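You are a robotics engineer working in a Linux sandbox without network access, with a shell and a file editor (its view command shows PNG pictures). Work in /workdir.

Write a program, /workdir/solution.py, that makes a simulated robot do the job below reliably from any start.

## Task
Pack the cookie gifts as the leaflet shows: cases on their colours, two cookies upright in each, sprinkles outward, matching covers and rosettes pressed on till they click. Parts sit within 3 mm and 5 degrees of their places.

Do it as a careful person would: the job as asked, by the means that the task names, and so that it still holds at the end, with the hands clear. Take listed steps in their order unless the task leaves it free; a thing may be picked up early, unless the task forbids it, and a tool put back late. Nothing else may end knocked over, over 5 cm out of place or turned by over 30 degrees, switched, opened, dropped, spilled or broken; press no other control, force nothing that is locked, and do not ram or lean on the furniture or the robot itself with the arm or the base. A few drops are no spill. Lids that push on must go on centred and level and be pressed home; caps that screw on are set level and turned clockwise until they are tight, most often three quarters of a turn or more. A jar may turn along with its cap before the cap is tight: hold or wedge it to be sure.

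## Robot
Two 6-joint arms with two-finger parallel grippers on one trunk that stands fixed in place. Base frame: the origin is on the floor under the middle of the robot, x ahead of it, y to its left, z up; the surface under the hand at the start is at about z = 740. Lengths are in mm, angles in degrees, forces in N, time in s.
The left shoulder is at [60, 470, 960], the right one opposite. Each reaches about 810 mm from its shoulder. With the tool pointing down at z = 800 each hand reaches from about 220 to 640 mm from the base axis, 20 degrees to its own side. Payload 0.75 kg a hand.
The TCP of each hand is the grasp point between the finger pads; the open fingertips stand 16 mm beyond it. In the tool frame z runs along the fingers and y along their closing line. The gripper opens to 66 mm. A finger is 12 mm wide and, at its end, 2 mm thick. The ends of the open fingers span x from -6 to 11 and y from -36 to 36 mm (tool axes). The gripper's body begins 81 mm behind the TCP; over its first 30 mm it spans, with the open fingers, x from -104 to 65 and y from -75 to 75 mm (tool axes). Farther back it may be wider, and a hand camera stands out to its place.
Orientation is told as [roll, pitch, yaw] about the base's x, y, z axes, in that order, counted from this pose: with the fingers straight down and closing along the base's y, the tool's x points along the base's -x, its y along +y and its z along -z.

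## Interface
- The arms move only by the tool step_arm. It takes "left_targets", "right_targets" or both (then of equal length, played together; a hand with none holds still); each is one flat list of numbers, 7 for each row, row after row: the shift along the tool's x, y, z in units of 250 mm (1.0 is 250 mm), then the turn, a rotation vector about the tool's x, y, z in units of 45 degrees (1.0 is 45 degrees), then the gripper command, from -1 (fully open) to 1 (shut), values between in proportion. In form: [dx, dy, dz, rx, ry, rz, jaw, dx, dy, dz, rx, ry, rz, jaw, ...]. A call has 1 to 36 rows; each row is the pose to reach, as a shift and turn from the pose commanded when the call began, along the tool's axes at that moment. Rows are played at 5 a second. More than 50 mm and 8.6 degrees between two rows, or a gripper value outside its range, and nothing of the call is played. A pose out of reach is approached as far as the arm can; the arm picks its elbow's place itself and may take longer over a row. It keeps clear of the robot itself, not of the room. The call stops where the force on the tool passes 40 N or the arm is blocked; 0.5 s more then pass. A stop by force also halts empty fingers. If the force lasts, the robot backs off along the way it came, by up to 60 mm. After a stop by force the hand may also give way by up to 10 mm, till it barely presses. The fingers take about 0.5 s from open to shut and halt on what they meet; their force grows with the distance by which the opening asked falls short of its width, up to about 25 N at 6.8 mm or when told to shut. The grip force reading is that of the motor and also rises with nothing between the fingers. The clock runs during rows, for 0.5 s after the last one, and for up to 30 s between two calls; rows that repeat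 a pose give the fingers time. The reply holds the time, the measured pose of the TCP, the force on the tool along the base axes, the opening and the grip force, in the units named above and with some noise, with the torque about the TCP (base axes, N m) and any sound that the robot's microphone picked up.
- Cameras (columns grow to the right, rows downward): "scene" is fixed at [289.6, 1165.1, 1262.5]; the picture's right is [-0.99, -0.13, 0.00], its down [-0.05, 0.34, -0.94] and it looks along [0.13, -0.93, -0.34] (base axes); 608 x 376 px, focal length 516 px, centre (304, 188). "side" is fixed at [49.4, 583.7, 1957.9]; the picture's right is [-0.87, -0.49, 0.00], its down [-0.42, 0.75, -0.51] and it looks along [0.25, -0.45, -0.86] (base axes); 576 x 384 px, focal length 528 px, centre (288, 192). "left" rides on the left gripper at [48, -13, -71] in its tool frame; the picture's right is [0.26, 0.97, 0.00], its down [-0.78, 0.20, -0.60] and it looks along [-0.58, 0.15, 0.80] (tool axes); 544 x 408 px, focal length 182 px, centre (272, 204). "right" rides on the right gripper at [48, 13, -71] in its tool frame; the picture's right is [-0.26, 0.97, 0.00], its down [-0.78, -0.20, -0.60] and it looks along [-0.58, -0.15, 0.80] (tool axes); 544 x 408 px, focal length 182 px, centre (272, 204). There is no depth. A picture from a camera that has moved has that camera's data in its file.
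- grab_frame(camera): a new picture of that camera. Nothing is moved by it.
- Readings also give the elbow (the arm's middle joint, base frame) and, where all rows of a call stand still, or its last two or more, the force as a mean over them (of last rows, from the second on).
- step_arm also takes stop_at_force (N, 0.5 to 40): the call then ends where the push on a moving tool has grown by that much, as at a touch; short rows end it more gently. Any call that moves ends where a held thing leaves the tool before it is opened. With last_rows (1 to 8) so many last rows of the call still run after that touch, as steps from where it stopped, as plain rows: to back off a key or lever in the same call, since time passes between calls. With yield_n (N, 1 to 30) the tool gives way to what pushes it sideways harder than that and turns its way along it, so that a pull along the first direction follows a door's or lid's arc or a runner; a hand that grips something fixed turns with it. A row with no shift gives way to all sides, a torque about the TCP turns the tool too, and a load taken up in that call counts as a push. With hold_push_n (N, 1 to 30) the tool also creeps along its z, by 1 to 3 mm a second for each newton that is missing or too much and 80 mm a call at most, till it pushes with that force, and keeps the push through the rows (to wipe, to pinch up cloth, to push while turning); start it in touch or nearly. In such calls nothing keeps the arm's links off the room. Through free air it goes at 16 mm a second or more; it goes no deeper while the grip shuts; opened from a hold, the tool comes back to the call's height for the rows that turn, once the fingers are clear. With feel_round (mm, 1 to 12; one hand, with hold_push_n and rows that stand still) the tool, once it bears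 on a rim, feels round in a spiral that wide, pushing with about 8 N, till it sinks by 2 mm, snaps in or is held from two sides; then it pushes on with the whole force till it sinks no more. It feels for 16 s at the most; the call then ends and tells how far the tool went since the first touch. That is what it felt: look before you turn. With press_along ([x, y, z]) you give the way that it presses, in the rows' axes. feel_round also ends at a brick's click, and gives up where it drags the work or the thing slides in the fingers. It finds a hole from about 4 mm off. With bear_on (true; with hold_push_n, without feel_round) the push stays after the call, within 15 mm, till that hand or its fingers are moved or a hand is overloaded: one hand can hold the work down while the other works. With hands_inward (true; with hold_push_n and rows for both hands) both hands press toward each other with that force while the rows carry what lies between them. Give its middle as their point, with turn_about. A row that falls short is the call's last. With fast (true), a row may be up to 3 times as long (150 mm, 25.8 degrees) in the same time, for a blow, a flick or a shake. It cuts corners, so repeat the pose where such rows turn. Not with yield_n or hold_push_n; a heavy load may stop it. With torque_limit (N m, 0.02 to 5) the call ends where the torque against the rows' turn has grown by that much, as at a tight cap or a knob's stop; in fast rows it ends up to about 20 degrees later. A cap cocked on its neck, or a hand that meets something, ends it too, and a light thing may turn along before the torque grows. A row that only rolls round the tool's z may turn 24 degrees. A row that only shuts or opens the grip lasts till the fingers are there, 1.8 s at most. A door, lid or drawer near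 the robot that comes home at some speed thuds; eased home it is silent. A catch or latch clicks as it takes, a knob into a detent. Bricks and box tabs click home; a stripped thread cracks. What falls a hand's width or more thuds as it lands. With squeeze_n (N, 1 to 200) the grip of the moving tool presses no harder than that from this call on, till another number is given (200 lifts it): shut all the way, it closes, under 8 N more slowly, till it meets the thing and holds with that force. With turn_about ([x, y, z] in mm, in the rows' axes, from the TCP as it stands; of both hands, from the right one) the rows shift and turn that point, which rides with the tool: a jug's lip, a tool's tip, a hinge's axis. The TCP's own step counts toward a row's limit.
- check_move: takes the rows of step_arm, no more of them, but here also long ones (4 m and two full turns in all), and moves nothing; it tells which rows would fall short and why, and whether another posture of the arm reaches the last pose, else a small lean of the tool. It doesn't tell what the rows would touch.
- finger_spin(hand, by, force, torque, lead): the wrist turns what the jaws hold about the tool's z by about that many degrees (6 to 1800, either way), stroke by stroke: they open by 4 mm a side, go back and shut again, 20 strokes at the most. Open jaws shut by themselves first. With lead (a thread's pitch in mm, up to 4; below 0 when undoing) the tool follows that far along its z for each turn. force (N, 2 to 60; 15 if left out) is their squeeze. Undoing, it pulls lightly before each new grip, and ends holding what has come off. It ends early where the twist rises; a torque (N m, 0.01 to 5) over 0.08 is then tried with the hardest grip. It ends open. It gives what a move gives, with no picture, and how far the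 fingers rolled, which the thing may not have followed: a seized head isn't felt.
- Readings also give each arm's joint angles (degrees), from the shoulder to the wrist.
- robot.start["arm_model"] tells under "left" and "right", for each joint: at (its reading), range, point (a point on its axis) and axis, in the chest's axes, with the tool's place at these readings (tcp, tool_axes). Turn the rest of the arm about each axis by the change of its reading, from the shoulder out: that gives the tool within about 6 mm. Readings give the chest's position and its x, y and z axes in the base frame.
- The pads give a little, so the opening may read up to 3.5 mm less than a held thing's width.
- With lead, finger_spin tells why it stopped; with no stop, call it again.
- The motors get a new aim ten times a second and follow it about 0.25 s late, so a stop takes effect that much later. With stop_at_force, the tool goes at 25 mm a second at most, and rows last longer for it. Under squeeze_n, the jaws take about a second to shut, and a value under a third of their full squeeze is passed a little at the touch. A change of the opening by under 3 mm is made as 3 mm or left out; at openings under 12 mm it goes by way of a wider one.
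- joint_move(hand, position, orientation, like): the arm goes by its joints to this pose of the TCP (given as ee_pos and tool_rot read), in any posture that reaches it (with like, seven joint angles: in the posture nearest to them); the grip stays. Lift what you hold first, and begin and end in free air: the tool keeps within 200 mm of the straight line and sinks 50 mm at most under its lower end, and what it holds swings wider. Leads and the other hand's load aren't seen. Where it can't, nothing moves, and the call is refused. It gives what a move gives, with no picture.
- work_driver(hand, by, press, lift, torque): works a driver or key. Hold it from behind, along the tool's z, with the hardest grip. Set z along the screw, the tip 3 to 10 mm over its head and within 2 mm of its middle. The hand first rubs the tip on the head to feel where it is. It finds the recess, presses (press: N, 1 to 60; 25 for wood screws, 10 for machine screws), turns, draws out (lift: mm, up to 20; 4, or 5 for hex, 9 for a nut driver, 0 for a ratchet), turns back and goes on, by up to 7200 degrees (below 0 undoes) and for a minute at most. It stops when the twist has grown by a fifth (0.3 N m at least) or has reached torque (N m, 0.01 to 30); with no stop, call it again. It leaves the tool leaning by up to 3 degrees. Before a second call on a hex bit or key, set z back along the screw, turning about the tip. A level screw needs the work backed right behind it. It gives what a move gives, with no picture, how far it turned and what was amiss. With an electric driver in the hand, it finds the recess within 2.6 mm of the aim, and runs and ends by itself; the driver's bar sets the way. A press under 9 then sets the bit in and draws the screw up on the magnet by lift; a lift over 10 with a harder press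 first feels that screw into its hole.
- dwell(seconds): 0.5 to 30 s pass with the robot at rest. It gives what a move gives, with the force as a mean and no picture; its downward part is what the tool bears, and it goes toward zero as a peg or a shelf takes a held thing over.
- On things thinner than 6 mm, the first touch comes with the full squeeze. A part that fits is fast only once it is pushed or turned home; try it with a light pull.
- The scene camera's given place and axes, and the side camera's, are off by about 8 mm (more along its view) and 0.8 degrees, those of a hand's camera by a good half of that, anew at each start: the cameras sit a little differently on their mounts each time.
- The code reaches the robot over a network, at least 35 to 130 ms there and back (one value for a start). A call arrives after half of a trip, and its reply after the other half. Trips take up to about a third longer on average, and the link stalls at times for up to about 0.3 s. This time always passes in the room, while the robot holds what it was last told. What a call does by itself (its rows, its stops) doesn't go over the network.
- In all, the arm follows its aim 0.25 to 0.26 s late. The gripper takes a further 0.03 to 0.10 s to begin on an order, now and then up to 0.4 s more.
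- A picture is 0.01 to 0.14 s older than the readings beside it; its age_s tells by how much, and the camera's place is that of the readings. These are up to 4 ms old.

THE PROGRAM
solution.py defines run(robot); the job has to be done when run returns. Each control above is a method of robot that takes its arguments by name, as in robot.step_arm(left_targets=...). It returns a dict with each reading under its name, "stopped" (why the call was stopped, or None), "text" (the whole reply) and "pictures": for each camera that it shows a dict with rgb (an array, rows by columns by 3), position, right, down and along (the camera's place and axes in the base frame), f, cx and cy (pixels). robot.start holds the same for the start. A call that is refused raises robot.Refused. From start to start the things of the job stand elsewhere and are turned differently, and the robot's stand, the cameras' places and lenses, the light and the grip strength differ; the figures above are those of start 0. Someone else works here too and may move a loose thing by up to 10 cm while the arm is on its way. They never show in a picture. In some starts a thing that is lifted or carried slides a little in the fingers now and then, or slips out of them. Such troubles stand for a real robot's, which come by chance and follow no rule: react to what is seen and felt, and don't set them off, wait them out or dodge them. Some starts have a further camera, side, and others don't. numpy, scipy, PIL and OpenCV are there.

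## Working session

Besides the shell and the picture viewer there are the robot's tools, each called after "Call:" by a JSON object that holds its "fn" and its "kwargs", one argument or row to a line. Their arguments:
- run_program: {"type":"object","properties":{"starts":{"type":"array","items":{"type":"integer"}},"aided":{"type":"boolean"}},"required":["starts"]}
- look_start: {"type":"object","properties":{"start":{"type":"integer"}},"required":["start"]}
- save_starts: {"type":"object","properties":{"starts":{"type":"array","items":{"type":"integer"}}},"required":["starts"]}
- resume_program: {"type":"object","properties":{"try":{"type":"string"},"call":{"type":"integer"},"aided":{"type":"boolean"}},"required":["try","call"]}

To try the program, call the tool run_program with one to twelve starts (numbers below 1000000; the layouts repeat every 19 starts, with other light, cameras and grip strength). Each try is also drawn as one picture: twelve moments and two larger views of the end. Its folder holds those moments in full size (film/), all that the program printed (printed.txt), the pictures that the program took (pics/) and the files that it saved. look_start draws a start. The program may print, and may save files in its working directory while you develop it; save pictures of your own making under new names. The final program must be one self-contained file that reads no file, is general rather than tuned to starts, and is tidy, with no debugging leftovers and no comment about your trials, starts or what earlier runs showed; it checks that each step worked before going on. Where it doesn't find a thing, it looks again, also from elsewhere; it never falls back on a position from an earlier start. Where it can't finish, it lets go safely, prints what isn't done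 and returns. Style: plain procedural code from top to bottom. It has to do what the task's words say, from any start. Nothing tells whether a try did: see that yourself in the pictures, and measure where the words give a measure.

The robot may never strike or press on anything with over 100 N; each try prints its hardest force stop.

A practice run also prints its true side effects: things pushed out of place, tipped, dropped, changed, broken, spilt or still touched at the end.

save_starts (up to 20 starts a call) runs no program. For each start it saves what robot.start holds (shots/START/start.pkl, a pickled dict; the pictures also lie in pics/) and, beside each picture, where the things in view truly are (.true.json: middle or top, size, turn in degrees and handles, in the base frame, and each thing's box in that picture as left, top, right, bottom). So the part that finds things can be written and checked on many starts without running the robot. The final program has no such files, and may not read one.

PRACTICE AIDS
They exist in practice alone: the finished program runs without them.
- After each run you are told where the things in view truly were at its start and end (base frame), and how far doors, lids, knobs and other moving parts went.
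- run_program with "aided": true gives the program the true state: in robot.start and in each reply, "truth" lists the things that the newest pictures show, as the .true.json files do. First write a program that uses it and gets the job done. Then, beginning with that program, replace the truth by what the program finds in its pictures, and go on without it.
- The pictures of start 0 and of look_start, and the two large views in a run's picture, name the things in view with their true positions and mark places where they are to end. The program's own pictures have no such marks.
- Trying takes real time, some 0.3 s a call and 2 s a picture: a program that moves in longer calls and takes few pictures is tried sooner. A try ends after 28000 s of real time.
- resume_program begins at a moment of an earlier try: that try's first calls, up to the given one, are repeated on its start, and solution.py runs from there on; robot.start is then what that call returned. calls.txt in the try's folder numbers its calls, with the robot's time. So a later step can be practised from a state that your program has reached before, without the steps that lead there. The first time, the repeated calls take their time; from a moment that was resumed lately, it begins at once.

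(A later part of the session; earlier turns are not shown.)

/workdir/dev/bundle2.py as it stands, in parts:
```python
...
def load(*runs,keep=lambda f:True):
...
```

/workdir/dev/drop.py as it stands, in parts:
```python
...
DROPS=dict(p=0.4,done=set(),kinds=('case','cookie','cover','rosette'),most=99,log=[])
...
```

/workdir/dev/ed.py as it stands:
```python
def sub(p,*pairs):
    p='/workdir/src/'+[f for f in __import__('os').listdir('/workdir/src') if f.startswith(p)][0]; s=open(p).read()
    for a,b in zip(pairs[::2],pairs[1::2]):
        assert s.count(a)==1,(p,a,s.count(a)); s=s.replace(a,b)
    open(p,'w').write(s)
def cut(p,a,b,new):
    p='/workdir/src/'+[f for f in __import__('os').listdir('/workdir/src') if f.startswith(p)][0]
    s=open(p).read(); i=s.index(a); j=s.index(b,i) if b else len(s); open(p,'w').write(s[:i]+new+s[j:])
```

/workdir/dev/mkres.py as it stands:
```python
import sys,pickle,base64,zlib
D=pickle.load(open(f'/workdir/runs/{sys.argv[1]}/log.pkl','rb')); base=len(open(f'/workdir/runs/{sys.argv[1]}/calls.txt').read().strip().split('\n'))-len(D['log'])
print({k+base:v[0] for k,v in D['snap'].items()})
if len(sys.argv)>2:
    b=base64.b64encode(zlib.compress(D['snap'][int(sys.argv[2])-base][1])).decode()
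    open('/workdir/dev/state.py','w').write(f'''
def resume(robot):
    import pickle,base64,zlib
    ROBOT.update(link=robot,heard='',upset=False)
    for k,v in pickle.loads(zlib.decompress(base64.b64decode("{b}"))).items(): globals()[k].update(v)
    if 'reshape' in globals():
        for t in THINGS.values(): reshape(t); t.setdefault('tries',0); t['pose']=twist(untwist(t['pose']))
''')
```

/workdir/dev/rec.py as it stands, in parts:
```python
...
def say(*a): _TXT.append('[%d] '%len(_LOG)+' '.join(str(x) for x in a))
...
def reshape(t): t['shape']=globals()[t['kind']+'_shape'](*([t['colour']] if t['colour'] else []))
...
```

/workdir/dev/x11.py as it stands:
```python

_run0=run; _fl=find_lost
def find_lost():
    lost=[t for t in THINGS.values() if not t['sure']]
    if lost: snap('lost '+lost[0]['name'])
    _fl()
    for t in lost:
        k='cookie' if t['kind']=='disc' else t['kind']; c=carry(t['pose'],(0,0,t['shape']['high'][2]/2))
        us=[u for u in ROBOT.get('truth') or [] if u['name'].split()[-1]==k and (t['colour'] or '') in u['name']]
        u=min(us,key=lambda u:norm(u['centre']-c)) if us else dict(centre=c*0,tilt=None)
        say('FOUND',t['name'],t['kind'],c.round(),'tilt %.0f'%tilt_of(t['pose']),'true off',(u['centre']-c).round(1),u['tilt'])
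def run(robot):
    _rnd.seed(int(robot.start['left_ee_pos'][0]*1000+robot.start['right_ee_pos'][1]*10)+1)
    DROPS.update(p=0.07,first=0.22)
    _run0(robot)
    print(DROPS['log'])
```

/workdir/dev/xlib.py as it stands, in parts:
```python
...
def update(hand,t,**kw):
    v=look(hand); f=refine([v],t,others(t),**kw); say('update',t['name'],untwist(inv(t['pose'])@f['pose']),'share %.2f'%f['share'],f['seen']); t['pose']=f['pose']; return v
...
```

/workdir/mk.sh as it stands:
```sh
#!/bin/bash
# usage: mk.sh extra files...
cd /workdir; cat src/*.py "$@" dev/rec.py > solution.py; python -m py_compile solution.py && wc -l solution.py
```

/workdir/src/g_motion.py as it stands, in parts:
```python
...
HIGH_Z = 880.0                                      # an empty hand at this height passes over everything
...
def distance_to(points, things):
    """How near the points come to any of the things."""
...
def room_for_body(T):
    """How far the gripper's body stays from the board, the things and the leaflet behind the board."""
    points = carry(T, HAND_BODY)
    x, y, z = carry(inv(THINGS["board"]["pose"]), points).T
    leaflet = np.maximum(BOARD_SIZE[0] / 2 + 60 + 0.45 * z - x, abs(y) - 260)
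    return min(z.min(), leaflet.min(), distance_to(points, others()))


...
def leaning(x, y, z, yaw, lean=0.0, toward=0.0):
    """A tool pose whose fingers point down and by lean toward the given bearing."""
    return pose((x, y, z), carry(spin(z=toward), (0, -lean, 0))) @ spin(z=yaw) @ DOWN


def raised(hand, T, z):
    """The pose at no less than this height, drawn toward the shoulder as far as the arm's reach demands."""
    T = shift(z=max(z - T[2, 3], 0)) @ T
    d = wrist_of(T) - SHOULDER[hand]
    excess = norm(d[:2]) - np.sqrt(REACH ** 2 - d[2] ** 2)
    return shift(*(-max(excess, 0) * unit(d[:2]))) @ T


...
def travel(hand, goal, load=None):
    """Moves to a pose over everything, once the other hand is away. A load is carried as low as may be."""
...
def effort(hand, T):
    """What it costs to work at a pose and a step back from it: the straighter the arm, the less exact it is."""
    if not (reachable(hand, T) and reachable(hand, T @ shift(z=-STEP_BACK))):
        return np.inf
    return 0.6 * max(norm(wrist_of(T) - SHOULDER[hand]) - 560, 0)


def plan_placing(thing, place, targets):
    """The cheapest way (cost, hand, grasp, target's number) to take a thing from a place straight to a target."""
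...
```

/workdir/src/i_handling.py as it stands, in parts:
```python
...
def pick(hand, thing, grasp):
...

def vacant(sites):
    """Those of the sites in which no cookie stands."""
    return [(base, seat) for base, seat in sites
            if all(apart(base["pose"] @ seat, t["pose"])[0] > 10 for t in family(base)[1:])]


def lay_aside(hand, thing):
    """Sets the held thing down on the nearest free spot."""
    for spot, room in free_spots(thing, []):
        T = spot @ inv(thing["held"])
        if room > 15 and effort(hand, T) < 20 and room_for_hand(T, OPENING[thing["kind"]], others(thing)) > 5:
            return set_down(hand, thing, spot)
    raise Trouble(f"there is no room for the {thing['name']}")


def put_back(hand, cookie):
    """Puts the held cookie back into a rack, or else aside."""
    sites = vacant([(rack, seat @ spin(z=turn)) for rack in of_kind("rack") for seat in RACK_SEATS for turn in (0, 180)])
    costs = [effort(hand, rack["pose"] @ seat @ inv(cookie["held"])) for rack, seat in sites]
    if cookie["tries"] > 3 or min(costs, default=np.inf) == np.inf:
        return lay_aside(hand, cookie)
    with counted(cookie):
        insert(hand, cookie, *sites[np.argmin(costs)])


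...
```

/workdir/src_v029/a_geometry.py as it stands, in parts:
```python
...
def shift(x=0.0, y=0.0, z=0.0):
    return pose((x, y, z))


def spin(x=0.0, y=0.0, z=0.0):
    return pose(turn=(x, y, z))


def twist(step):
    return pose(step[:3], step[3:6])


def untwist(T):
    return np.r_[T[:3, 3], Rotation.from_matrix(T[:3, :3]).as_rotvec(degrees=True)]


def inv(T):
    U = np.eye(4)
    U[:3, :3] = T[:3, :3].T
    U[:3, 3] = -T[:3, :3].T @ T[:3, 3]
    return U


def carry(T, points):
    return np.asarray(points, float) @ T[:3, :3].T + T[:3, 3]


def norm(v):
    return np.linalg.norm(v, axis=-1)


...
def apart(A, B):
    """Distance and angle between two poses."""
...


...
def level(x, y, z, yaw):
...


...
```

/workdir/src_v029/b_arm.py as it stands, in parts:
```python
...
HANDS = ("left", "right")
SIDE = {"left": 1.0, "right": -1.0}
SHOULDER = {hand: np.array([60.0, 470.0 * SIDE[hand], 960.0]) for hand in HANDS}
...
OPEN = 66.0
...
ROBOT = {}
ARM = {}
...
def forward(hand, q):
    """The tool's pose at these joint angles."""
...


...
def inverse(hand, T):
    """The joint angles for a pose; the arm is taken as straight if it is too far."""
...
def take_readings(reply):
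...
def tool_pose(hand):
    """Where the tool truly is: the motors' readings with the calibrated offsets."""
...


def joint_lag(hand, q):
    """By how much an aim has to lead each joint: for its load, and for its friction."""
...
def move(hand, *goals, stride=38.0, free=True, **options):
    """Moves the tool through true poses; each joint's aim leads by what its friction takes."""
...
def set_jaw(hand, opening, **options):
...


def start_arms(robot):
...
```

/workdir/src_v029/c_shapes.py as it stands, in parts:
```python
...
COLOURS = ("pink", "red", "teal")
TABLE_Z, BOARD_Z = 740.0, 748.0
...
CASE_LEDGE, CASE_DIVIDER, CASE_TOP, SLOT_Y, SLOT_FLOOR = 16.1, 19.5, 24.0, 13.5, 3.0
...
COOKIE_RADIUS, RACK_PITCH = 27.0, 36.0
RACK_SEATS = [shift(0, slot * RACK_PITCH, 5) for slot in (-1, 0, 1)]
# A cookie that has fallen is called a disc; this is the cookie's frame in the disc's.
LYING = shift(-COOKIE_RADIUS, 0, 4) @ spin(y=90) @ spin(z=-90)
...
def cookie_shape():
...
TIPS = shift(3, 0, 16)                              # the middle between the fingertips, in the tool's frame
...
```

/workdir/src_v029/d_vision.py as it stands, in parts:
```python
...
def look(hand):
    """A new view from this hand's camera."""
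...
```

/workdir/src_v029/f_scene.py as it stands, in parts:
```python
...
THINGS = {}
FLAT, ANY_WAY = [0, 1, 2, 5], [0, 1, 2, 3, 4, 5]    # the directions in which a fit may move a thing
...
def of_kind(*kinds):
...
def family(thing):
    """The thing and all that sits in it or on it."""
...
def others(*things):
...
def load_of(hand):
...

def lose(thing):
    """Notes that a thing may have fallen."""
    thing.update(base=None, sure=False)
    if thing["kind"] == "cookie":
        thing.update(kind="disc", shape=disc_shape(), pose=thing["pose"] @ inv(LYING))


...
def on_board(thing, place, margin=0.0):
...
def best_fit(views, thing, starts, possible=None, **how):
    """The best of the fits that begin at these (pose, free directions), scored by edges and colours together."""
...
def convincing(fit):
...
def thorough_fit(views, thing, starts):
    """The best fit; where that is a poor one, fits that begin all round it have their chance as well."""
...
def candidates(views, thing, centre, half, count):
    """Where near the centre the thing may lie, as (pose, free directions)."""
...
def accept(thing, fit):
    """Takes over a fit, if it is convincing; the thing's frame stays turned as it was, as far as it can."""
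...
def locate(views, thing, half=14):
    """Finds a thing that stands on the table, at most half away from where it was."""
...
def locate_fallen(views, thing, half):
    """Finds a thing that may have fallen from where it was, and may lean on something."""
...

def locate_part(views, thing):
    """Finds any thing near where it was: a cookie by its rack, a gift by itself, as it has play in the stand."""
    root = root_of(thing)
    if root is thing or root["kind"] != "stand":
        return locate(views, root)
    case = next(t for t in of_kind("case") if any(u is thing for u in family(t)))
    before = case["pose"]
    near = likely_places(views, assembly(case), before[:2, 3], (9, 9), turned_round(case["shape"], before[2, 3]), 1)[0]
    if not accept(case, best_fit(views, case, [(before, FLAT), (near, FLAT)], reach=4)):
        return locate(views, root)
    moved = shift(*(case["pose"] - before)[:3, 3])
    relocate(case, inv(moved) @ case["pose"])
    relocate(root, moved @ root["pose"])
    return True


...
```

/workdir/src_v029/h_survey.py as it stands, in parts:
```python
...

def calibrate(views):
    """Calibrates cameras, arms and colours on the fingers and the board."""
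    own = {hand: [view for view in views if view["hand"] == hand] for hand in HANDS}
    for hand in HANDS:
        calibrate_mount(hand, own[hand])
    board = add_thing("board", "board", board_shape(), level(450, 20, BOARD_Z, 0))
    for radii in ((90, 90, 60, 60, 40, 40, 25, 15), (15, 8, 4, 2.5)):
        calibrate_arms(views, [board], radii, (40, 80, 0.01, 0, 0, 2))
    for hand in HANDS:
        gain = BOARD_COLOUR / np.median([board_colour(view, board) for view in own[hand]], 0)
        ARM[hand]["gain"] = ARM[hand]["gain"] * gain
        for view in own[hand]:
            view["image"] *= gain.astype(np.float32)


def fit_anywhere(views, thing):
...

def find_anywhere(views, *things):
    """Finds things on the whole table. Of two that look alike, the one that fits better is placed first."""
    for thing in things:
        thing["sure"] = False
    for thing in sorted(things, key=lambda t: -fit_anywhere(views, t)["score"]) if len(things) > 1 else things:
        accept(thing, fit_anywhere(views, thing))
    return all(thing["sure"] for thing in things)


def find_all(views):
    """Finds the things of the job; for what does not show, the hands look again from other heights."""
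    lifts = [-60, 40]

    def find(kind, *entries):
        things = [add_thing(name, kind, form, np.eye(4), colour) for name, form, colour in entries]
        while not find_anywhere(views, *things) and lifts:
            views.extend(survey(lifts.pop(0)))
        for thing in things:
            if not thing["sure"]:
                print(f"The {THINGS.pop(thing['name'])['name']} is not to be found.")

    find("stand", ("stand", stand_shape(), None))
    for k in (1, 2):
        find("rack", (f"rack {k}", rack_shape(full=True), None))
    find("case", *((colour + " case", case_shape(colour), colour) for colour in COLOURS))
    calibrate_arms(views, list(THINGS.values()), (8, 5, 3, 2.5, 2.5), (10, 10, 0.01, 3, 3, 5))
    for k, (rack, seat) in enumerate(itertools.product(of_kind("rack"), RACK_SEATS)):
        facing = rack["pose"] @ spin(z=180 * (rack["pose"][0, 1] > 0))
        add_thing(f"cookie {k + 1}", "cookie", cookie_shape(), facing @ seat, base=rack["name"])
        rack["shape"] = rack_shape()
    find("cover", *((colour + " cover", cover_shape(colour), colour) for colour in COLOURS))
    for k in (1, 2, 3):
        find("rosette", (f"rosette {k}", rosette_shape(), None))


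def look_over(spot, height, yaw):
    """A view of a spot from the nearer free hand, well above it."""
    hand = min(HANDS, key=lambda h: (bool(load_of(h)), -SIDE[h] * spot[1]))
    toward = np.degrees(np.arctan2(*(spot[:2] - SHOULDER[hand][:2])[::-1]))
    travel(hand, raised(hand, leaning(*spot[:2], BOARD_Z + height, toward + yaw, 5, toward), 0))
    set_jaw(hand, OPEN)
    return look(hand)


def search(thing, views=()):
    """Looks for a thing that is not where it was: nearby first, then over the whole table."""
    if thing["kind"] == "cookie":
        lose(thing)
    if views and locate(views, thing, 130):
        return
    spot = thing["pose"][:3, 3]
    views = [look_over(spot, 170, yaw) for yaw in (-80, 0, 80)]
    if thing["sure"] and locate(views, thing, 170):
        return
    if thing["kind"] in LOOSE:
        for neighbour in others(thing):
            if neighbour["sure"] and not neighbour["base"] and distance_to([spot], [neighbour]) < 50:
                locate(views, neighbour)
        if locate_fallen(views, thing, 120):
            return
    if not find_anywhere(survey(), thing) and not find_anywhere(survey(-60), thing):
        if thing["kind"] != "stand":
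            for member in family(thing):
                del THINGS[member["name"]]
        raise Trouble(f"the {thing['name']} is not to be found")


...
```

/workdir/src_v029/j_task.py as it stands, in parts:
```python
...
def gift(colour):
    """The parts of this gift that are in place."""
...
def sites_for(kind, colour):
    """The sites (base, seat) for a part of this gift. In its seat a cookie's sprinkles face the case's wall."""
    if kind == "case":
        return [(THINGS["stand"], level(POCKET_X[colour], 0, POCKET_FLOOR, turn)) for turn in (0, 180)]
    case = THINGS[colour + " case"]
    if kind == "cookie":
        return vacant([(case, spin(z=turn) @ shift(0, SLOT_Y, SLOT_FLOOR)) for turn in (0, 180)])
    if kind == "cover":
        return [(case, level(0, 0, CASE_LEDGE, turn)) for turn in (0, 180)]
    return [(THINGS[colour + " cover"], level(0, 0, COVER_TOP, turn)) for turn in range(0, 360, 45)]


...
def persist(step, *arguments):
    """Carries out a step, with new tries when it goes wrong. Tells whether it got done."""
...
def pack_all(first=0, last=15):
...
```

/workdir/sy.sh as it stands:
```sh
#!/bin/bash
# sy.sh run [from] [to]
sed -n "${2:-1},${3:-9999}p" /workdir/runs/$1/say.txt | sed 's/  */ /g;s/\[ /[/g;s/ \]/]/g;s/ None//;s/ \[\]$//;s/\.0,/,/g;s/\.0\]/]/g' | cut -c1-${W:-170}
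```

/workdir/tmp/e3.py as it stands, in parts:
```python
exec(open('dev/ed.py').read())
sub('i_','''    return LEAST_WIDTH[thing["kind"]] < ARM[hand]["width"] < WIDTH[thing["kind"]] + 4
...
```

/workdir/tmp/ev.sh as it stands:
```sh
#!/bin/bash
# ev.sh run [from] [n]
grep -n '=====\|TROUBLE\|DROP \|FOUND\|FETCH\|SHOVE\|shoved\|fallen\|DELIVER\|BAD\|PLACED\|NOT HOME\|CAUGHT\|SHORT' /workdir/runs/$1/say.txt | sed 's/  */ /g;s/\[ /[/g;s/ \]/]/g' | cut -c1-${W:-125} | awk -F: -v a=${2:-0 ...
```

```bash
cd /workdir && cat > tmp/e1.py <<'E'
exec(open('dev/ed.py').read())
sub('c_','''RACK_SEATS = [shift(0, slot * RACK_PITCH, 5) for slot in (-1, 0, 1)]
''','''# Where cookies stand. In a case, their sprinkles face its wall.
SLOTS = {"rack": [shift(0, slot * RACK_PITCH, 5) for slot in (-1, 0, 1)],
         "case": [spin(z=turn) @ shift(0, SLOT_Y, SLOT_FLOOR) for turn in (0, 180)]}
''')
sub('h_','RACK_SEATS','SLOTS["rack"]')
cut('i_','def vacant(','def lay_aside','')
sub('i_','''vacant([(rack, seat @ spin(z=turn)) for rack in of_kind("rack") for seat in RACK_SEATS for turn in (0, 180)])''',
 '''[(rack, seat @ spin(z=turn)) for rack, seat in vacant_slots(*of_kind("rack")) for turn in (0, 180)]''')
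sub('j_','''vacant([(case, spin(z=turn) @ shift(0, SLOT_Y, SLOT_FLOOR)) for turn in (0, 180)])''','vacant_slots(case)',
 '''"""The sites (base, seat) for a part of this gift. In its seat a cookie's sprinkles face the case's wall."""''','''"""The sites (base, seat) for a part of this gift."""''')
sub('f_','''def lose(thing):''','''def vacant_slots(*holders):
    """The sites (base, seat) in these racks or cases in which no cookie stands."""
    return [(base, seat) for base in holders for seat in SLOTS[base["kind"]]
            if all(apart(base["pose"] @ seat, t["pose"])[0] > 10 for t in family(base)[1:])]


def lose(thing):''',
'''def locate_part(views, thing):''','''def locate_in_slot(views, disc):
    """Tells whether a fallen cookie has dropped into a slot near by. Then it is a cookie again."""
    cookie, fits = dict(disc, kind="cookie", shape=cookie_shape(), pose=disc["pose"] @ LYING), []
    for base, seat in vacant_slots(*of_kind("rack", "case")):
        place = base["pose"] @ seat
        if norm((place - cookie["pose"])[:2, 3]) < 45:
            place = place @ spin(z=180 * (place[:3, 1] @ cookie["pose"][:3, 1] < 0))
            fit = best_fit(views, cookie, [(place, ANY_WAY)], reach=4, spread=(2, 2, 2, 4, 4, 4))
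            say('in slot', base['name'], untwist(inv(place) @ fit['pose']).round(1), 'share %.2f col %.2f n %d' % (fit['share'], fit['colour'], fit['seen']))  #dbg
            if convincing(fit) and fit["colour"] > 0.55:
                fits.append((-fit["score"], len(fits), base, place))
    if fits:
        _, _, base, place = min(fits)
        disc.update(cookie, pose=place, base=base["name"] if base["kind"] == "rack" else None, free=FLAT, sure=True)
    return bool(fits)


def locate_part(views, thing):''')
cut('h_','def find_anywhere','def find_all','''def find_anywhere(views, *things):
    """Finds things on the whole table. Of two that look alike, the one that fits better is placed first."""
    for thing in things:
        thing["sure"] = False
    for thing in sorted(things, key=lambda t: -fit_anywhere(views, t)["score"]) if len(things) > 1 else things:
        fit = fit_anywhere(views, thing)
        if not accept(thing, fit) and fit["score"] > 0.8:
            closer = look_over(fit["pose"][:3, 3])
            accept(thing, thorough_fit(closer, thing, candidates(closer, thing, fit["pose"][:2, 3], (40, 40), 3)))
    return all(thing["sure"] for thing in things)


''')
cut('h_','def look_over','def search','')
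sub('h_','def calibrate(views):','''def look_over(spot):
    """Three views of a spot from the nearer free hand."""
    hand, views = min(HANDS, key=lambda h: (bool(load_of(h)), -SIDE[h] * spot[1])), []
    toward = np.degrees(np.arctan2(*(spot[:2] - SHOULDER[hand][:2])[::-1]))
    for yaw in (-80, 0, 80):
        travel(hand, raised(hand, leaning(*spot[:2], BOARD_Z + 170, toward + yaw, 5, toward), 0))
        set_jaw(hand, OPEN)
        views.append(look(hand))
    return views


def calibrate(views):''',
'views = [look_over(spot, 170, yaw) for yaw in (-80, 0, 80)]','views = look_over(spot)',
'''            if neighbour["sure"] and not neighbour["base"] and distance_to([spot], [neighbour]) < 50:
                locate(views, neighbour)
        if locate_fallen(views, thing, 120):''','''            if neighbour["sure"] and not neighbour["base"] and distance_to([spot], [neighbour]) < 50:
                locate(views, neighbour)
        if (thing["kind"] == "disc" and locate_in_slot(views, thing)) or locate_fallen(views, thing, 120):''')
E
python tmp/e1.py; grep -n 'RACK_SEATS\|vacant(' src/*.py; ls dev; cat dev/x9.py dev/x10.py 2>/dev/null | head -50
```

```text
base.py
bundle.py
bundle2.py
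calls.py
collect.py
drop.py
dry.py
e1.py
e2.py
e3.py
e4.py
ed.py
grips.py
kin.py
mkres.py
mont.py
pm.py
rec.py
replay.py
sf.py
state.py
vis0.py
x1.py
x10.py
x11.py
x2.py
x3.py
x4.py
x5.py
x6.py
x7.py
x8.py
x9.py
xlib.py
def run(robot):
    resume(robot); take_readings(robot.start); restate_aim('left'); set_jaw('left',66)
    move('left',raised('left',tool_pose('left'),900))
    def shot(c,yaw,lean,toward,back):
        T=leaning(*c,yaw,lean,toward)@shift(-8,0,-back)
        if not reachable('left',T) or room_for_body(T)<10: print('skip',yaw,lean,toward); return
        travel('left',T); v=look('left'); t=THINGS['cookie 6']; best_fit([v],t,[(t['pose'],FLAT)]); print(len(_LOG),yaw,lean,toward)
    for yaw,lean,toward in ((0,0,0),(60,15,0),(-60,15,0),(-120,20,0),(120,20,0),(0,35,0),(-90,10,-90)): shot((431,209,766),yaw,lean,toward,55)
    for yaw,lean,toward in ((-30,10,0),(150,25,0),(150,35,0),(-160,30,0),(0,20,180)): shot((495,210,790),yaw,lean,toward,50)
    # the far rack seen from the side
    for h in HANDS: park(h)

def inspect():
    for hand in HANDS:
        t=load_of(hand)
        if t and not holds(hand,t):
            recover(); P=t['pose']; us=[]; say('INSPECT',t['name']); snap('drop '+t['name'])
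            for yaw in (-60,0,60):
                look_over(P[:3,3],170,yaw); us+=[u for u in ROBOT['truth'] if u['name'].split()[-1]==t['kind'] and (t['colour'] or '') in u['name']]
            rest=[o for o in of_kind(t['kind']) if o is not t and not t['colour']]
            us=[u for u in us if all(norm(carry(o['pose'],(0,0,o['shape']['high'][2]/2))-u['centre'])>11 for o in rest)]
            if us:
                u=min(us,key=lambda u:norm(u['centre']-P[:3,3])); s=carry(inv(THINGS['stand']['pose']),u['centre'])
                msg='%s from h %.0f: moved %.0f z %.0f tilt %s stand %s %s'%(t['name'],P[2,3]-748,norm(u['centre'][:2]-P[:2,3]),u['centre'][2]-748,u['tilt'],s[:2].round(),ROBOT['heard'])
                say('LANDED',msg,u['centre'],u['yaw']); print(msg)
                if t['kind']!='cookie' and u['tilt']<3 and abs(u['centre'][2]-748-t['shape']['high'][2]/2)<3: return True
            else: print(t['name'],'not seen')
            if us and u['centre'][2]>740: THINGS['junk '+t['name']]=dict(t,name='junk '+t['name'],kind='junk',sure=True,pose=level(*u['centre'][:2],max(748,u['centre'][2]-20),u['yaw']))
            del THINGS[t['name']]; return False
    return True
def persist(step,*a):
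    for attempt in range(4):
        try:
            if attempt:
                if not inspect(): return True
                recover()
            step(*a); return True
        except (Trouble,ROBOT['link'].Refused) as e:
            say('TROUBLE',e,ROBOT['heard'])
            if 'left the tool' not in str(e): print(e)
        except (KeyError,ValueError) as e: say('SKIP',repr(e)); return True
    return True
def run(robot):
    _rnd.seed(int(robot.start['left_ee_pos'][0]*1000+robot.start['right_ee_pos'][1]*10))
    start_arms(robot); views=survey(); calibrate(views); find_all(views)
    DROPS['p']=0.3; work(0,15)
```

```bash
cd /workdir && python dev/mkres.py 029_start5; python dev/mkres.py 029_start6;  python dev/mkres.py 029_start0; python dev/mkres.py 029_start29; cat > dev/x12.py <<'E'

def lay_flat(name,xy,yaw,roll):
    t=THINGS[name]; c,hand,grasp,k=plan_placing(t,t['pose'],[level(*xy,748,yaw)]); pick(hand,t,grasp)
    spot=level(*xy,750,yaw)@spin(x=roll); travel(hand,shift(z=18)@spot@inv(t['held']),t); move(hand,spot@inv(t['held']),stride=5,free=False)
    set_jaw(hand,60); set_jaw(hand,60); say('LAID',ROBOT['heard']); ROBOT['upset']=True
def run(robot):
    resume(robot); take_readings(robot.start)
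    DROPS.update(p=0,first=0)
    cs=sorted(of_kind('cookie'),key=lambda t:-t['pose'][1,3])
    lay_flat(cs[0]['name'],(470,70),20,22)
    DROPS.update(p=0,first=0.6,kinds=('cookie',),most=2)
    pack_all(3,9); print(DROPS['log'])
E
sed -n '/^_run0/,/^def run/p' dev/x11.py | head -n -1 > dev/found.py; cat dev/found.py | head -3
```

```text
{30: 0, 78: 'lost pink case', 128: 1, 150: 2, 166: 'lost red case', 200: 3, 215: 'lost cookie 6', 224: 'lost cookie 6', 259: 4, 290: 5, 315: 6, 348: 7, 350: 9, 398: 12, 412: 'lost rosette 1', 450: 15}
{86: 0, 126: 1, 151: 2, 179: 3, 202: 5, 232: 6, 262: 8, 292: 9, 316: 11, 347: 12, 393: 14, 420: 15}
{30: 0, 119: 1, 143: 2, 168: 3, 198: 4, 225: 5, 252: 6, 276: 7, 301: 8, 338: 9, 353: 'lost pink cover', 389: 10, 416: 11, 432: 'lost red cover', 467: 12, 495: 13, 509: 'lost rosette 3', 549: 14, 576: 15}
{30: 0, 101: 1, 130: 2, 147: 'lost red case', 206: 3, 238: 4, 253: 'lost cookie 3', 360: 5, 385: 6, 410: 7, 443: 8, 445: 9, 471: 10, 485: 'lost teal cover', 550: 12, 564: 'lost rosette 2', 607: 15}
_run0=run; _fl=find_lost
def find_lost():
    lost=[t for t in THINGS.values() if not t['sure']]
```

```bash
cd /workdir && cat > dev/x12.py <<'E'

def lay_flat(t):
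    for _ in range(300):
        xy=t['pose'][:2,3]+(_rnd.uniform(-130,30),-np.sign(t['pose'][1,3])*_rnd.uniform(40,180)); P=level(*xy,748,_rnd.uniform(0,360))
        if distance_to([carry(P,(0,0,8))],others(t))<62 or not on_board(t,P,40): continue
        c,hand,grasp,k=plan_placing(t,t['pose'],[P])
        spot=shift(z=2)@P@spin(x=_rnd.choice((-20,20)))
        if hand and effort(hand,spot@grasp)<20 and room_for_body(spot@grasp)>10: break
    else: return print('no spot')
    pick(hand,t,grasp); travel(hand,shift(z=18)@spot@inv(t['held']),t); move(hand,spot@inv(t['held']),stride=5,free=False)
    set_jaw(hand,50); set_jaw(hand,50); move(hand,raised(hand,tool_pose(hand),HIGH_Z)); say('LAID',xy,ROBOT['heard']); ROBOT['upset']=True
    t['pose']=spot; t.pop('held'); lose(t)
def run(robot):
    _rnd.seed(int(robot.start['left_ee_pos'][0]*1000+robot.start['right_ee_pos'][1]*10)+1)
    DROPS.update(p=0,first=0); start_arms(robot); persist(look_round); pack_all(0,3)
    lay_flat(_rnd.choice(of_kind('cookie')))
    DROPS.update(p=0,first=0.3,kinds=('cookie',),most=2)
    pack_all(3,9); print(DROPS['log'],[len(gift(c)) for c in COLOURS])
E
./mk.sh dev/drop.py dev/found.py dev/x12.py
```

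```text
2096 solution.py
```

Call:
{"fn": "run_program", "kwargs": {
  "starts": [6,25,5,0],
  "aided": true
}}

```text
start 6: the program ran to its end; ended at 917 s after 557 calls; force stops 0; side effects: cg cookie broken; picture: runs/030_start6/film.png
truly, at the start (base frame, mm): gift display stand middle [491.0, -22.0, 758.0], turned -89.0 degrees; pink cookie case middle [351.0, -278.0, 760.0], turned 77.0 degrees; gift cookie middle [460.0, 208.0, 780.0], turned -89.0 degrees; gift cookie middle [470.0, -252.0, 780.0], turned -89.0 degrees; red cookie case middle [333.0, 218.0, 760.0], turned 43.0 degrees; gift cookie middle [496.0, 208.0, 780.0], turned -89.0 degrees; gift cookie middle [506.0, -252.0, 780.0], turned -89.0 degrees; teal cookie case middle [594.0, 76.0, 760.0], turned 69.0 degrees; gift cookie middle [532.0, 209.0, 780.0], turned -89.0 degrees; gift cookie middle [542.0, -251.0, 780.0], turned -89.0 degrees; pink striped cover middle [379.0, -374.0, 774.0], turned -82.0 degrees; gold rosette middle [352.0, 318.0, 755.0], turned 29.0 degrees; red striped cover middle [627.0, -295.0, 774.0], turned 154.0 degrees; gold rosette middle [609.0, 249.0, 755.0], turned -157.0 degrees; teal striped cover middle [349.0, -479.0, 770.0], turned 174.0 degrees; gold rosette middle [626.0, 337.0, 755.0], turned -45.0 degrees
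truly, at the end (base frame, mm): gift display stand middle [355.0, -2.0, 758.0], turned -91.0 degrees; pink cookie case middle [357.0, 89.0, 772.0], turned 89.0 degrees; gift cookie middle [343.0, 88.0, 790.0], turned -92.0 degrees; gift cookie middle [365.0, -97.0, 790.0], turned -92.0 degrees; red cookie case middle [355.0, -3.0, 772.0], turned 89.0 degrees; gift cookie middle [341.0, -2.0, 790.0], turned -91.0 degrees; gift cookie middle [370.0, 87.0, 790.0], turned 89.0 degrees; teal cookie case middle [352.0, -95.0, 772.0], turned 88.0 degrees; gift cookie middle [339.0, -94.0, 790.0], turned -92.0 degrees; gift cookie middle [-8404.0, 8100.0, -60000.0], turned -88.0 degrees; pink striped cover middle [379.0, -374.0, 774.0], turned -82.0 degrees; gold rosette middle [352.0, 318.0, 755.0], turned 29.0 degrees; red striped cover middle [627.0, -295.0, 774.0], turned 154.0 degrees; gold rosette middle [610.0, 249.0, 755.0], turned -157.0 degrees; teal striped cover middle [350.0, -479.0, 770.0], turned 174.0 degrees; gold rosette middle [626.0, 337.0, 755.0], turned -45.0 degrees
Trouble: it found no way there; nothing moved.
Trouble: there is no way to fetch the cookie 3.
Trouble: the cookie 2 has moved.
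Trouble: the cookie 1 has moved.
Trouble: the fingers missed the cookie 1.
Trouble: the cookie 1 is not to be found.
Trouble: there is no cookie for the red gift.
Trouble: there is no cookie for the red gift.
Trouble: there is no cookie for the red gift.
Trouble: there is no cookie for the red gift.
Trouble: there is no cookie for the red gift.
Trouble: there is no cookie for the red gift.
Trouble: there is no cookie for the red gift.
[] [3, 2, 3]

start 25: the program ran to its end; ended at 752 s after 456 calls; force stops 0; side effects: cg case pink on the floor; picture: runs/030_start25/film.png
truly, at the start (base frame, mm): gift display stand middle [491.0, -22.0, 758.0], turned -89.0 degrees; pink cookie case middle [351.0, -278.0, 760.0], turned 77.0 degrees; gift cookie middle [460.0, 208.0, 780.0], turned -89.0 degrees; gift cookie middle [470.0, -252.0, 780.0], turned -89.0 degrees; red cookie case middle [333.0, 218.0, 760.0], turned 43.0 degrees; gift cookie middle [496.0, 208.0, 780.0], turned -89.0 degrees; gift cookie middle [506.0, -252.0, 780.0], turned -89.0 degrees; teal cookie case middle [594.0, 76.0, 760.0], turned 69.0 degrees; gift cookie middle [532.0, 209.0, 780.0], turned -89.0 degrees; gift cookie middle [542.0, -251.0, 780.0], turned -89.0 degrees; pink striped cover middle [379.0, -374.0, 774.0], turned -82.0 degrees; gold rosette middle [352.0, 318.0, 755.0], turned 29.0 degrees; red striped cover middle [627.0, -295.0, 774.0], turned 154.0 degrees; gold rosette middle [609.0, 249.0, 755.0], turned -157.0 degrees; teal striped cover middle [349.0, -479.0, 770.0], turned 174.0 degrees; gold rosette middle [626.0, 337.0, 755.0], turned -45.0 degrees
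truly, at the end (base frame, mm): gift display stand middle [358.0, -5.0, 758.0], turned -92.0 degrees; pink cookie case middle [388.0, 12.0, 12.0], turned 163.0 degrees; gift cookie middle [342.0, -94.0, 790.0], turned -92.0 degrees; gift cookie middle [346.0, -5.0, 790.0], turned -92.0 degrees; red cookie case middle [359.0, -6.0, 772.0], turned 88.0 degrees; gift cookie middle [373.0, -6.0, 790.0], turned 88.0 degrees; gift cookie middle [505.0, -252.0, 780.0], turned -89.0 degrees; teal cookie case middle [355.0, -96.0, 772.0], turned 88.0 degrees; gift cookie middle [532.0, 209.0, 780.0], turned -89.0 degrees; gift cookie middle [368.0, -95.0, 790.0], turned 88.0 degrees; pink striped cover middle [379.0, -374.0, 774.0], turned -82.0 degrees; gold rosette middle [352.0, 318.0, 755.0], turned 29.0 degrees; red striped cover middle [627.0, -295.0, 774.0], turned 154.0 degrees; gold rosette middle [610.0, 249.0, 755.0], turned -157.0 degrees; teal striped cover middle [350.0, -479.0, 770.0], turned 174.0 degrees; gold rosette middle [626.0, 337.0, 755.0], turned -45.0 degrees
Trouble: stopped in row 13 (right hand): the held thing left the tool; the commanded pose is now the measured one.
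Trouble: the pink case is not to be found.
Trouble: there is no case for the pink gift.
Trouble: there is no case for the pink gift.
Trouble: there is no case for the pink gift.
Trouble: there is no case for the pink gift.
Trouble: there is no case for the pink gift.
Trouble: the cookie 3 is out of reach.
[] [0, 3, 3]

start 5: the program ran to its end; ended at 755 s after 509 calls; force stops 0; side effects: none; picture: runs/030_start5/film.png
truly, at the start (base frame, mm): gift display stand middle [485.0, -20.0, 758.0], turned -90.0 degrees; pink cookie case middle [582.0, -57.0, 760.0], turned -13.0 degrees; gift cookie middle [459.0, 210.0, 780.0], turned -90.0 degrees; gift cookie middle [459.0, -250.0, 780.0], turned -90.0 degrees; red cookie case middle [349.0, 219.0, 760.0], turned 129.0 degrees; gift cookie middle [495.0, 210.0, 780.0], turned -90.0 degrees; gift cookie middle [495.0, -250.0, 780.0], turned -90.0 degrees; teal cookie case middle [387.0, -47.0, 760.0], turned 38.0 degrees; gift cookie middle [531.0, 210.0, 780.0], turned -90.0 degrees; gift cookie middle [531.0, -250.0, 780.0], turned -90.0 degrees; pink striped cover middle [473.0, -476.0, 770.0], turned 179.0 degrees; gold rosette middle [631.0, 325.0, 755.0], turned 133.0 degrees; red striped cover middle [667.0, -284.0, 770.0], turned -80.0 degrees; gold rosette middle [484.0, 310.0, 755.0], turned -113.0 degrees; teal striped cover middle [306.0, -362.0, 774.0], turned 97.0 degrees; gold rosette middle [645.0, 262.0, 752.0], turned -161.0 degrees
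truly, at the end (base frame, mm): gift display stand middle [347.0, 0.0, 758.0], turned -92.0 degrees; pink cookie case middle [349.0, 91.0, 772.0], turned 88.0 degrees; gift cookie middle [331.0, -1.0, 790.0], turned -92.0 degrees; gift cookie middle [331.0, -91.0, 790.0], turned -92.0 degrees; red cookie case middle [346.0, -1.0, 772.0], turned 88.0 degrees; gift cookie middle [334.0, 93.0, 791.0], turned -93.0 degrees; gift cookie middle [359.0, -1.0, 790.0], turned 88.0 degrees; teal cookie case middle [345.0, -91.0, 772.0], turned 88.0 degrees; gift cookie middle [361.0, 91.0, 790.0], turned 88.0 degrees; gift cookie middle [358.0, -91.0, 790.0], turned 89.0 degrees; pink striped cover middle [473.0, -476.0, 770.0], turned 179.0 degrees; gold rosette middle [631.0, 325.0, 755.0], turned 133.0 degrees; red striped cover middle [667.0, -284.0, 770.0], turned -80.0 degrees; gold rosette middle [484.0, 310.0, 755.0], turned -113.0 degrees; teal striped cover middle [306.0, -362.0, 774.0], turned 97.0 degrees; gold rosette middle [645.0, 262.0, 752.0], turned -161.0 degrees
Trouble: stopped in row 6 (right hand): the held thing left the tool; the commanded pose is now the measured one.
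[] [3, 3, 3]

start 0: the program ran to its end; ended at 972 s after 556 calls; force stops 0; side effects: none; picture: runs/030_start0/film.png
truly, at the start (base frame, mm): gift display stand middle [485.0, -20.0, 758.0], turned -90.0 degrees; pink cookie case middle [310.0, -136.0, 760.0], turned 87.0 degrees; gift cookie middle [459.0, 210.0, 780.0], turned -90.0 degrees; gift cookie middle [459.0, -250.0, 780.0], turned -90.0 degrees; red cookie case middle [583.0, -55.0, 760.0], turned -116.0 degrees; gift cookie middle [495.0, 210.0, 780.0], turned -90.0 degrees; gift cookie middle [495.0, -250.0, 780.0], turned -90.0 degrees; teal cookie case middle [387.0, 66.0, 760.0], turned -29.0 degrees; gift cookie middle [531.0, 210.0, 780.0], turned -90.0 degrees; gift cookie middle [531.0, -250.0, 780.0], turned -90.0 degrees; pink striped cover middle [592.0, -382.0, 774.0], turned -45.0 degrees; gold rosette middle [628.0, 270.0, 755.0], turned -71.0 degrees; red striped cover middle [345.0, -309.0, 774.0], turned -42.0 degrees; gold rosette middle [334.0, 349.0, 755.0], turned 25.0 degrees; teal striped cover middle [317.0, -407.0, 774.0], turned -73.0 degrees; gold rosette middle [377.0, 269.0, 755.0], turned 8.0 degrees
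truly, at the end (base frame, mm): gift display stand middle [343.0, 3.0, 758.0], turned -91.0 degrees; pink cookie case middle [344.0, 94.0, 772.0], turned -91.0 degrees; gift cookie middle [330.0, 94.0, 790.0], turned -91.0 degrees; gift cookie middle [326.0, -88.0, 790.0], turned -91.0 degrees; red cookie case middle [342.0, 1.0, 776.0], turned -91.0 degrees; gift cookie middle [328.0, 6.0, 794.0], turned -91.0 degrees; gift cookie middle [354.0, -89.0, 791.0], turned 89.0 degrees; teal cookie case middle [340.0, -88.0, 772.0], turned 89.0 degrees; gift cookie middle [358.0, 94.0, 790.0], turned 89.0 degrees; gift cookie middle [547.0, -118.0, 752.0], turned 164.0 degrees; pink striped cover middle [592.0, -382.0, 774.0], turned -45.0 degrees; gold rosette middle [628.0, 270.0, 755.0], turned -71.0 degrees; red striped cover middle [345.0, -309.0, 774.0], turned -42.0 degrees; gold rosette middle [334.0, 349.0, 755.0], turned 25.0 degrees; teal striped cover middle [317.0, -407.0, 774.0], turned -73.0 degrees; gold rosette middle [377.0, 269.0, 755.0], turned 8.0 degrees
Trouble: there is no way to fetch the cookie 4.
Trouble: the fingers missed the cookie 4.
Trouble: the fingers missed the cookie 4.
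Trouble: the fingers missed the cookie 4.
Trouble: the fingers missed the cookie 4.
Trouble: the fingers missed the cookie 4.
Trouble: the fingers missed the cookie 4.
Trouble: the cookie 4 has moved.
Trouble: the cookie 4 has moved.
[] [3, 2, 3]
```

```bash
cd /workdir; W=150 tmp/ev.sh 030_start25 0 14; cat > tmp/q2.py <<'E'
import pickle
exec(open('/workdir/dev/bundle2.py').read())
np.set_printoptions(precision=0,suppress=True,linewidth=200)
import sys
D=pickle.load(open(f'/workdir/runs/{sys.argv[1]}/log.pkl','rb'))
S=pickle.loads(list(D['snap'].values())[0][1]); ARM.update(S['ARM']); ROBOT.update(heard='')
for k in range(int(sys.argv[2]),int(sys.argv[3])):
    n,kw,d=D['log'][k]
    if 'left_ee_pos' in d:
        h=kw.get('hand') or ('left' if 'left_targets' in kw else 'right'); rows=len(kw.get(h+'_targets',[]))//7
        take_readings(d); T=tool_pose(h); print(k+1,h[0],n[:4],rows,'t',d['time'],(T@TIPS)[:3,3],T[:3,2]*100,'w',d[h+'_width'],d[h+'_grip_force'],d[h+'_ft_force'],d.get('heard') or '',(d['stopped'] or '')[:50])
    elif 'refused' in d: print(k+1,n,kw,d)
E
W=130 ./sy.sh 030_start25 28 45
```

```text
15:[30] ===== 0 case pink
26:[44] DELIVER pink case right lean 20 cost 25
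33:[58] TROUBLE stopped in row 13 (right hand): the held thing left the tool; the commanded pose is now the measured one thud, thud
36:[69] fallen flat 0.59 any 0.68 tilt 23 [351. 73. 778.]
37:[69] fit pink case [76. -42.8 -18.9 4.4 22. -5.1] share 0.24 col 0.44 n 573 BAD
38:[97] fit pink case [-519.6 -441.8 -67.2 -1.1 -1.3 58.4] share 0.31 col 0.58 n 853 BAD
39:[107] fit pink case [-534.9 -479.8 -67.9 1. -0.4 -48.6] share 0.08 col 0.60 n 598 BAD
40:[134] fit pink case [-516.1 -436.7 -67.8 1.4 3.9 54.6] share 0.30 col 0.55 n 828 BAD
41:[144] fit pink case [-486. -466.5 -65.7 -3.7 -0.4 45.5] share 0.13 col 0.60 n 626 BAD
42:[144] TROUBLE the pink case is not to be found thud, thud
43:[144] TROUBLE there is no case for the pink gift thud, thud
44:[144] TROUBLE there is no case for the pink gift thud, thud
45:[144] TROUBLE there is no case for the pink gift thud, thud
46:[144] TROUBLE there is no case for the pink gift thud, thud
[50] fit pink case [-0.3 0. 0.1 0. 0. -0.1] share 0.95 col 0.82 n 198 
[52] at grasp [-0.09 -0.46 -0.53]
[53] closed 49.6 11.6
[55] held [-0.2 0.2 -0.1 -0. 1.6 0.1] share 0.94 col 0.80 n 171 w 49.6
[56] lookouts 11 [99, 97, 82]
[58] TROUBLE stopped in row 13 (right hand): the held thing left the tool; the commanded pose is now the measured one thud, thud
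[58] DROPPED pink case [306.12 -2.16 796.72]
[69] fit stand [-0.1 -0. -0.2 -0. 0. 0.1] share 0.93 col 1.00 n 955 
[69] fallen flat 0.59 any 0.68 tilt 23 [351. 73. 778.]
[69] fit pink case [76. -42.8 -18.9 4.4 22. -5.1] share 0.24 col 0.44 n 573 BAD
[97] fit pink case [-519.6 -441.8 -67.2 -1.1 -1.3 58.4] share 0.31 col 0.58 n 853 BAD
[107] fit pink case [-534.9 -479.8 -67.9 1. -0.4 -48.6] share 0.08 col 0.60 n 598 BAD
[134] fit pink case [-516.1 -436.7 -67.8 1.4 3.9 54.6] share 0.30 col 0.55 n 828 BAD
[144] fit pink case [-486. -466.5 -65.7 -3.7 -0.4 45.5] share 0.13 col 0.60 n 626 BAD
[144] TROUBLE the pink case is not to be found thud, thud
[144] TROUBLE there is no case for the pink gift thud, thud
[144] TROUBLE there is no case for the pink gift thud, thud
[144] TROUBLE there is no case for the pink gift thud, thud
```

```bash
cd /workdir && for f in runs/*/say.txt; do grep -H -A1 'stopped in row.*left the tool\|no longer in the fingers' $f | cut -c1-135 | sed 's/; the commanded.*//;s/runs.//;s/.say.txt//' ; done | grep -v '^--' | head -40; ls runs | awk -F_ '{print $1}' | uniq -c | awk '{printf "%s:%s ",$2,$1}'; ls runs | grep '^02[2-6]' | tr '\n' ' '
```

```text
022_start24:[176] TROUBLE stopped in row 6 (left hand): the held thing left the tool
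022_start24-[176] DROPPED cookie 6 [455.35 215.09 783.04]
026_start2:[173] TROUBLE stopped in row 6 (right hand): the held thing left the tool
026_start2-[173] DROPPED red case [580.99 -14.19 775.25]
026_start5:[399] TROUBLE the red cover is no longer in the fingers 
026_start5-[399] DROPPED red cover [ 677.14 -276.87  777.87]
026_start9:[451] TROUBLE stopped in row 24 (right hand): the held thing left the tool
027_start2:[292] TROUBLE stopped in row 5 (left hand): the held thing left the tool
027_start2-[292] DROPPED cookie 5 [490.48 135.96 784.07]
030_start25:[58] TROUBLE stopped in row 13 (right hand): the held thing left the tool
030_start25-[58] DROPPED pink case [306.12  -2.16 796.72]
030_start5:[234] TROUBLE stopped in row 6 (right hand): the held thing left the tool
030_start5-[234] DROPPED cookie 2 [452.49  21.4  773.09]
002:1 003:1 004:3 005:1 006:10 007:1 008:1 009:1 010:1 011:3 012:1 013:1 014:2 015:2 016:1 017:1 018:1 019:1 020:1 021:1 022:8 023:1 024:1 025:12 026:10 027:2 028:6 029:6 030:4 022_start19 022_start20 022_start21 022_start22 022_start23 022_start24 022_start29 022_start30 023_start22 024_start24 025_start25 025_start26 025_start27 025_start28 025_start31 025_start32 025_start33 025_start34 025_start35 025_start36 025_start37 025_start49 026_start0 026_start1 026_start2 026_start3 026_start4 026_start5 026_start6 026_start7 026_start8 026_start9 
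```

```bash
cd /workdir && W=135 tmp/ev.sh 030_start5 0 200 | grep -v 'n 0 BAD' | sed -n '8,40p'; grep -n 'in slot\|LAID' runs/030_start5/say.txt | cut -c1-150
```

```text
95:[141] PLACED teal case [1.2 -0.6 0.1 0.5 0.3 0.1] share 0.99 col 0.84 n 204
98:[141] ===== 2 case red
99:[141] DELIVER red case left lean 0 cost 0
118:[164] PLACED red case [-1.1 -0.3 0.1 -1.1 -0.5 -0.1] share 0.93 col 0.64 n 192
129:[183] ===== 3 cookie pink
130:[192] fallen flat 1.60 any 1.02 tilt 88 [451. 39. 776.]
132:[192] FOUND cookie 2 disc [467. 17. 752.] tilt 0 true off [2.1 -2.5 -0.1] 180
133:[201] fallen flat 1.63 any 1.14 tilt 98 [452. 26. 767.]
135:[201] FOUND cookie 2 disc [467. 17. 752.] tilt 0 true off [1.9 -2.6 -0.2] 180
136:[201] FETCH cookie 2 left cost 20 lean 16 [458.02 23.08] -78
144:[220] DELIVER cookie 2 right lean 36 cost 8
149:[234] TROUBLE stopped in row 6 (right hand): the held thing left the tool; the commanded pose is now the measured one 
151:[246] fallen flat 1.68 any 1.11 tilt 93 [471. 31. 767.]
153:[246] FOUND cookie 2 disc [458. 22. 751.] tilt 0 true off [0.9 -3. 1.2] 180
154:[255] fallen flat 1.68 any 1.10 tilt 108 [473. 32. 768.]
156:[255] FOUND cookie 2 disc [458. 22. 751.] tilt 0 true off [0.8 -3.1 1.4] 180
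157:[255] DELIVER cookie 2 right lean 36 cost 10
176:[287] fit red case [-0.1 -0. 0.1 -0. -0. -0.] share 0.54 col 0.36 n 103 BAD
178:[291] PLACED cookie 2 [0.3 -0. 0.9 0.1 0.1 -0.1] share 0.45 col 0.67 n 98
183:[301] FOUND cookie 2 cookie [359. 2. 791.] tilt 0 true off [0.2 -5.4 -0.4] 90
184:[301] DELIVER cookie 2 left lean 0 cost 4
217:[345] fit pink case [-0.1 0.1 -0. 0. 0. 0.] share 0.38 col 0.47 n 133 BAD
220:[348] PLACED cookie 2 [0.1 2.3 -0. 0.5 -0.1 -0.3] share 0.68 col 0.72 n 207
223:[348] ===== 4 cookie teal
224:[348] DELIVER cookie 6 right lean 0 cost 1
245:[375] PLACED cookie 6 [0.9 0.4 1.3 -0.6 -0.2 0.3] share 0.75 col 0.82 n 167
248:[375] ===== 5 cookie red
249:[375] DELIVER cookie 3 left lean 0 cost 0
285:[421] PLACED cookie 3 [-1.3 0.9 1.9 -0.7 -0.1 1.1] share 0.77 col 0.62 n 240
288:[421] ===== 6 cookie pink
289:[421] DELIVER cookie 1 left lean 0 cost 3
307:[446] fit pink case [0. 0. -0. 0. 0. 0.] share 0.67 col 0.35 n 207 BAD
310:[449] PLACED cookie 1 [-1.1 -0.1 1.4 1.1 -0.2 1.] share 0.75 col 0.73 n 211
128:[183] LAID [494.76  36.88] 
181:[301] in slot red case [ 0.1 -0.6 -0.1  1.2  3.9 -2.5] share 0.66 col 0.78 n 397
182:[301] in slot red case [-0.3 -0.1 -0.5  2.1 -0.8  0.5] share 0.40 col 0.28 n 584
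```

```bash
cd /workdir && python tmp/q2.py 030_start25 52 59; cat > tmp/q3.py <<'E'
import pickle,sys
exec(open('/workdir/dev/bundle2.py').read())
np.set_printoptions(precision=0,suppress=True,linewidth=200)
D=pickle.load(open(f'/workdir/runs/{sys.argv[1]}/log.pkl','rb'))
S=pickle.loads(list(D['snap'].values())[0][1]); ARM.update(S['ARM']); ROBOT.update(heard='')
k=int(sys.argv[2])-1; n,kw,d=D['log'][k]; h='left' if 'left_targets' in kw else 'right'
j=k-1
while 'left_ee_pos' not in D['log'][j][2]: j-=1
take_readings(D['log'][j][2]); T=forward(h,ARM[h]['q']+joint_lag(h,ARM[h]['q'])[0])
for i,r in enumerate(np.reshape(kw[h+'_targets'],(-1,7))):
    q=inverse(h,T@twist(r[:6]*np.repeat([250,45],3))); print(i+1,(forward(h,q-joint_lag(h,q)[0]+ARM[h]['offset'])@TIPS)[:3,3],end='; ')
E
python tmp/q3.py 030_start25 57; python tmp/q2.py 026_start9 448 452; python tmp/q3.py 026_start9 450;  W=130 ./sy.sh 026_start9 | grep -B3 -A3 '^\[451\]'
```

```text
53 r step 1 t 103.3 [ 350. -279.  763.] [  7.  34. -94.] w 49.6 11.6 [1.4, 1.1, 0.5]  
54 r step 6 t 105.2 [ 350. -278.  792.] [  7.  34. -94.] w 49.6 11.4 [0.2, 0.8, -5.4]  
57 r step 16 t 109.8 [306.  -2. 811.] [  2.  37. -93.] w 10.9 0.1 [1.5, 2.6, 0.0] thud, thud stopped in row 13 (right hand): the held thing lef
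58 r join 0 t 110.7 [306.  -2. 811.] [  2.  36. -93.] w 0.0 13.4 [0.5, 0.4, -1.3]  
59 r step 1 t 111.7 [306.  -2. 811.] [  2.  36. -93.] w 12.0 0.1 [-1.4, -0.5, -1.5]  
1 [ 346. -266.  786.]; 2 [ 344. -250.  787.]; 3 [ 340. -230.  788.]; 4 [ 336. -208.  789.]; 5 [ 331. -184.  790.]; 6 [ 326. -159.  792.]; 7 [ 322. -133.  793.]; 8 [ 318. -106.  795.]; 9 [313. -80. 796.]; 10 [309. -55. 797.]; 11 [305. -31. 799.]; 12 [301.  -9. 800.]; 13 [298.  11. 801.]; 14 [295.  27. 801.]; 15 [293.  40. 802.]; 16 [293.  40. 802.]; 450 l step 23 t 767.9 [258. 491. 985.] [   0.    0. -100.] w 66.0 0.0 [6.0, 0.6, 1.5]  
451 r step 26 t 773.8 [ 350. -229.  787.] [ 14.  31. -94.] w 0.0 16.6 [-0.6, 0.1, 0.8]  stopped in row 24 (right hand): the held thing lef
1 [400.  76. 963.]; 2 [395.  89. 963.]; 3 [390. 105. 964.]; 4 [384. 122. 964.]; 5 [377. 142. 965.]; 6 [370. 162. 966.]; 7 [363. 184. 967.]; 8 [355. 207. 967.]; 9 [347. 231. 968.]; 10 [339. 255. 969.]; 11 [330. 279. 970.]; 12 [321. 304. 971.]; 13 [312. 328. 973.]; 14 [304. 351. 974.]; 15 [296. 374. 975.]; 16 [288. 396. 976.]; 17 [281. 417. 977.]; 18 [274. 435. 978.]; 19 [268. 453. 979.]; 20 [263. 468. 980.]; 21 [258. 481. 981.]; 22 [254. 492. 982.]; 23 [254. 492. 982.]; [436] fit red cover [66. -170.8 -0.7 0. 0. 30.2] share 0.16 col 0.68 n 170 BAD
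[449] fit red cover [-562.3 423.4 -7.8 3.7 -3.9 88.1] share 0.45 col 0.66 n 376 
[449] TROUBLE the red cover has moved 
[451] TROUBLE stopped in row 24 (right hand): the held thing left the tool; the commanded pose is now the measured one Traceback (most recent call last):
  File "/workdir/tmp/q2.py", line 8, in <module>
    n,kw,d=D['log'][k]
           ~~~~~~~~^^^
IndexError: list index out of range
```

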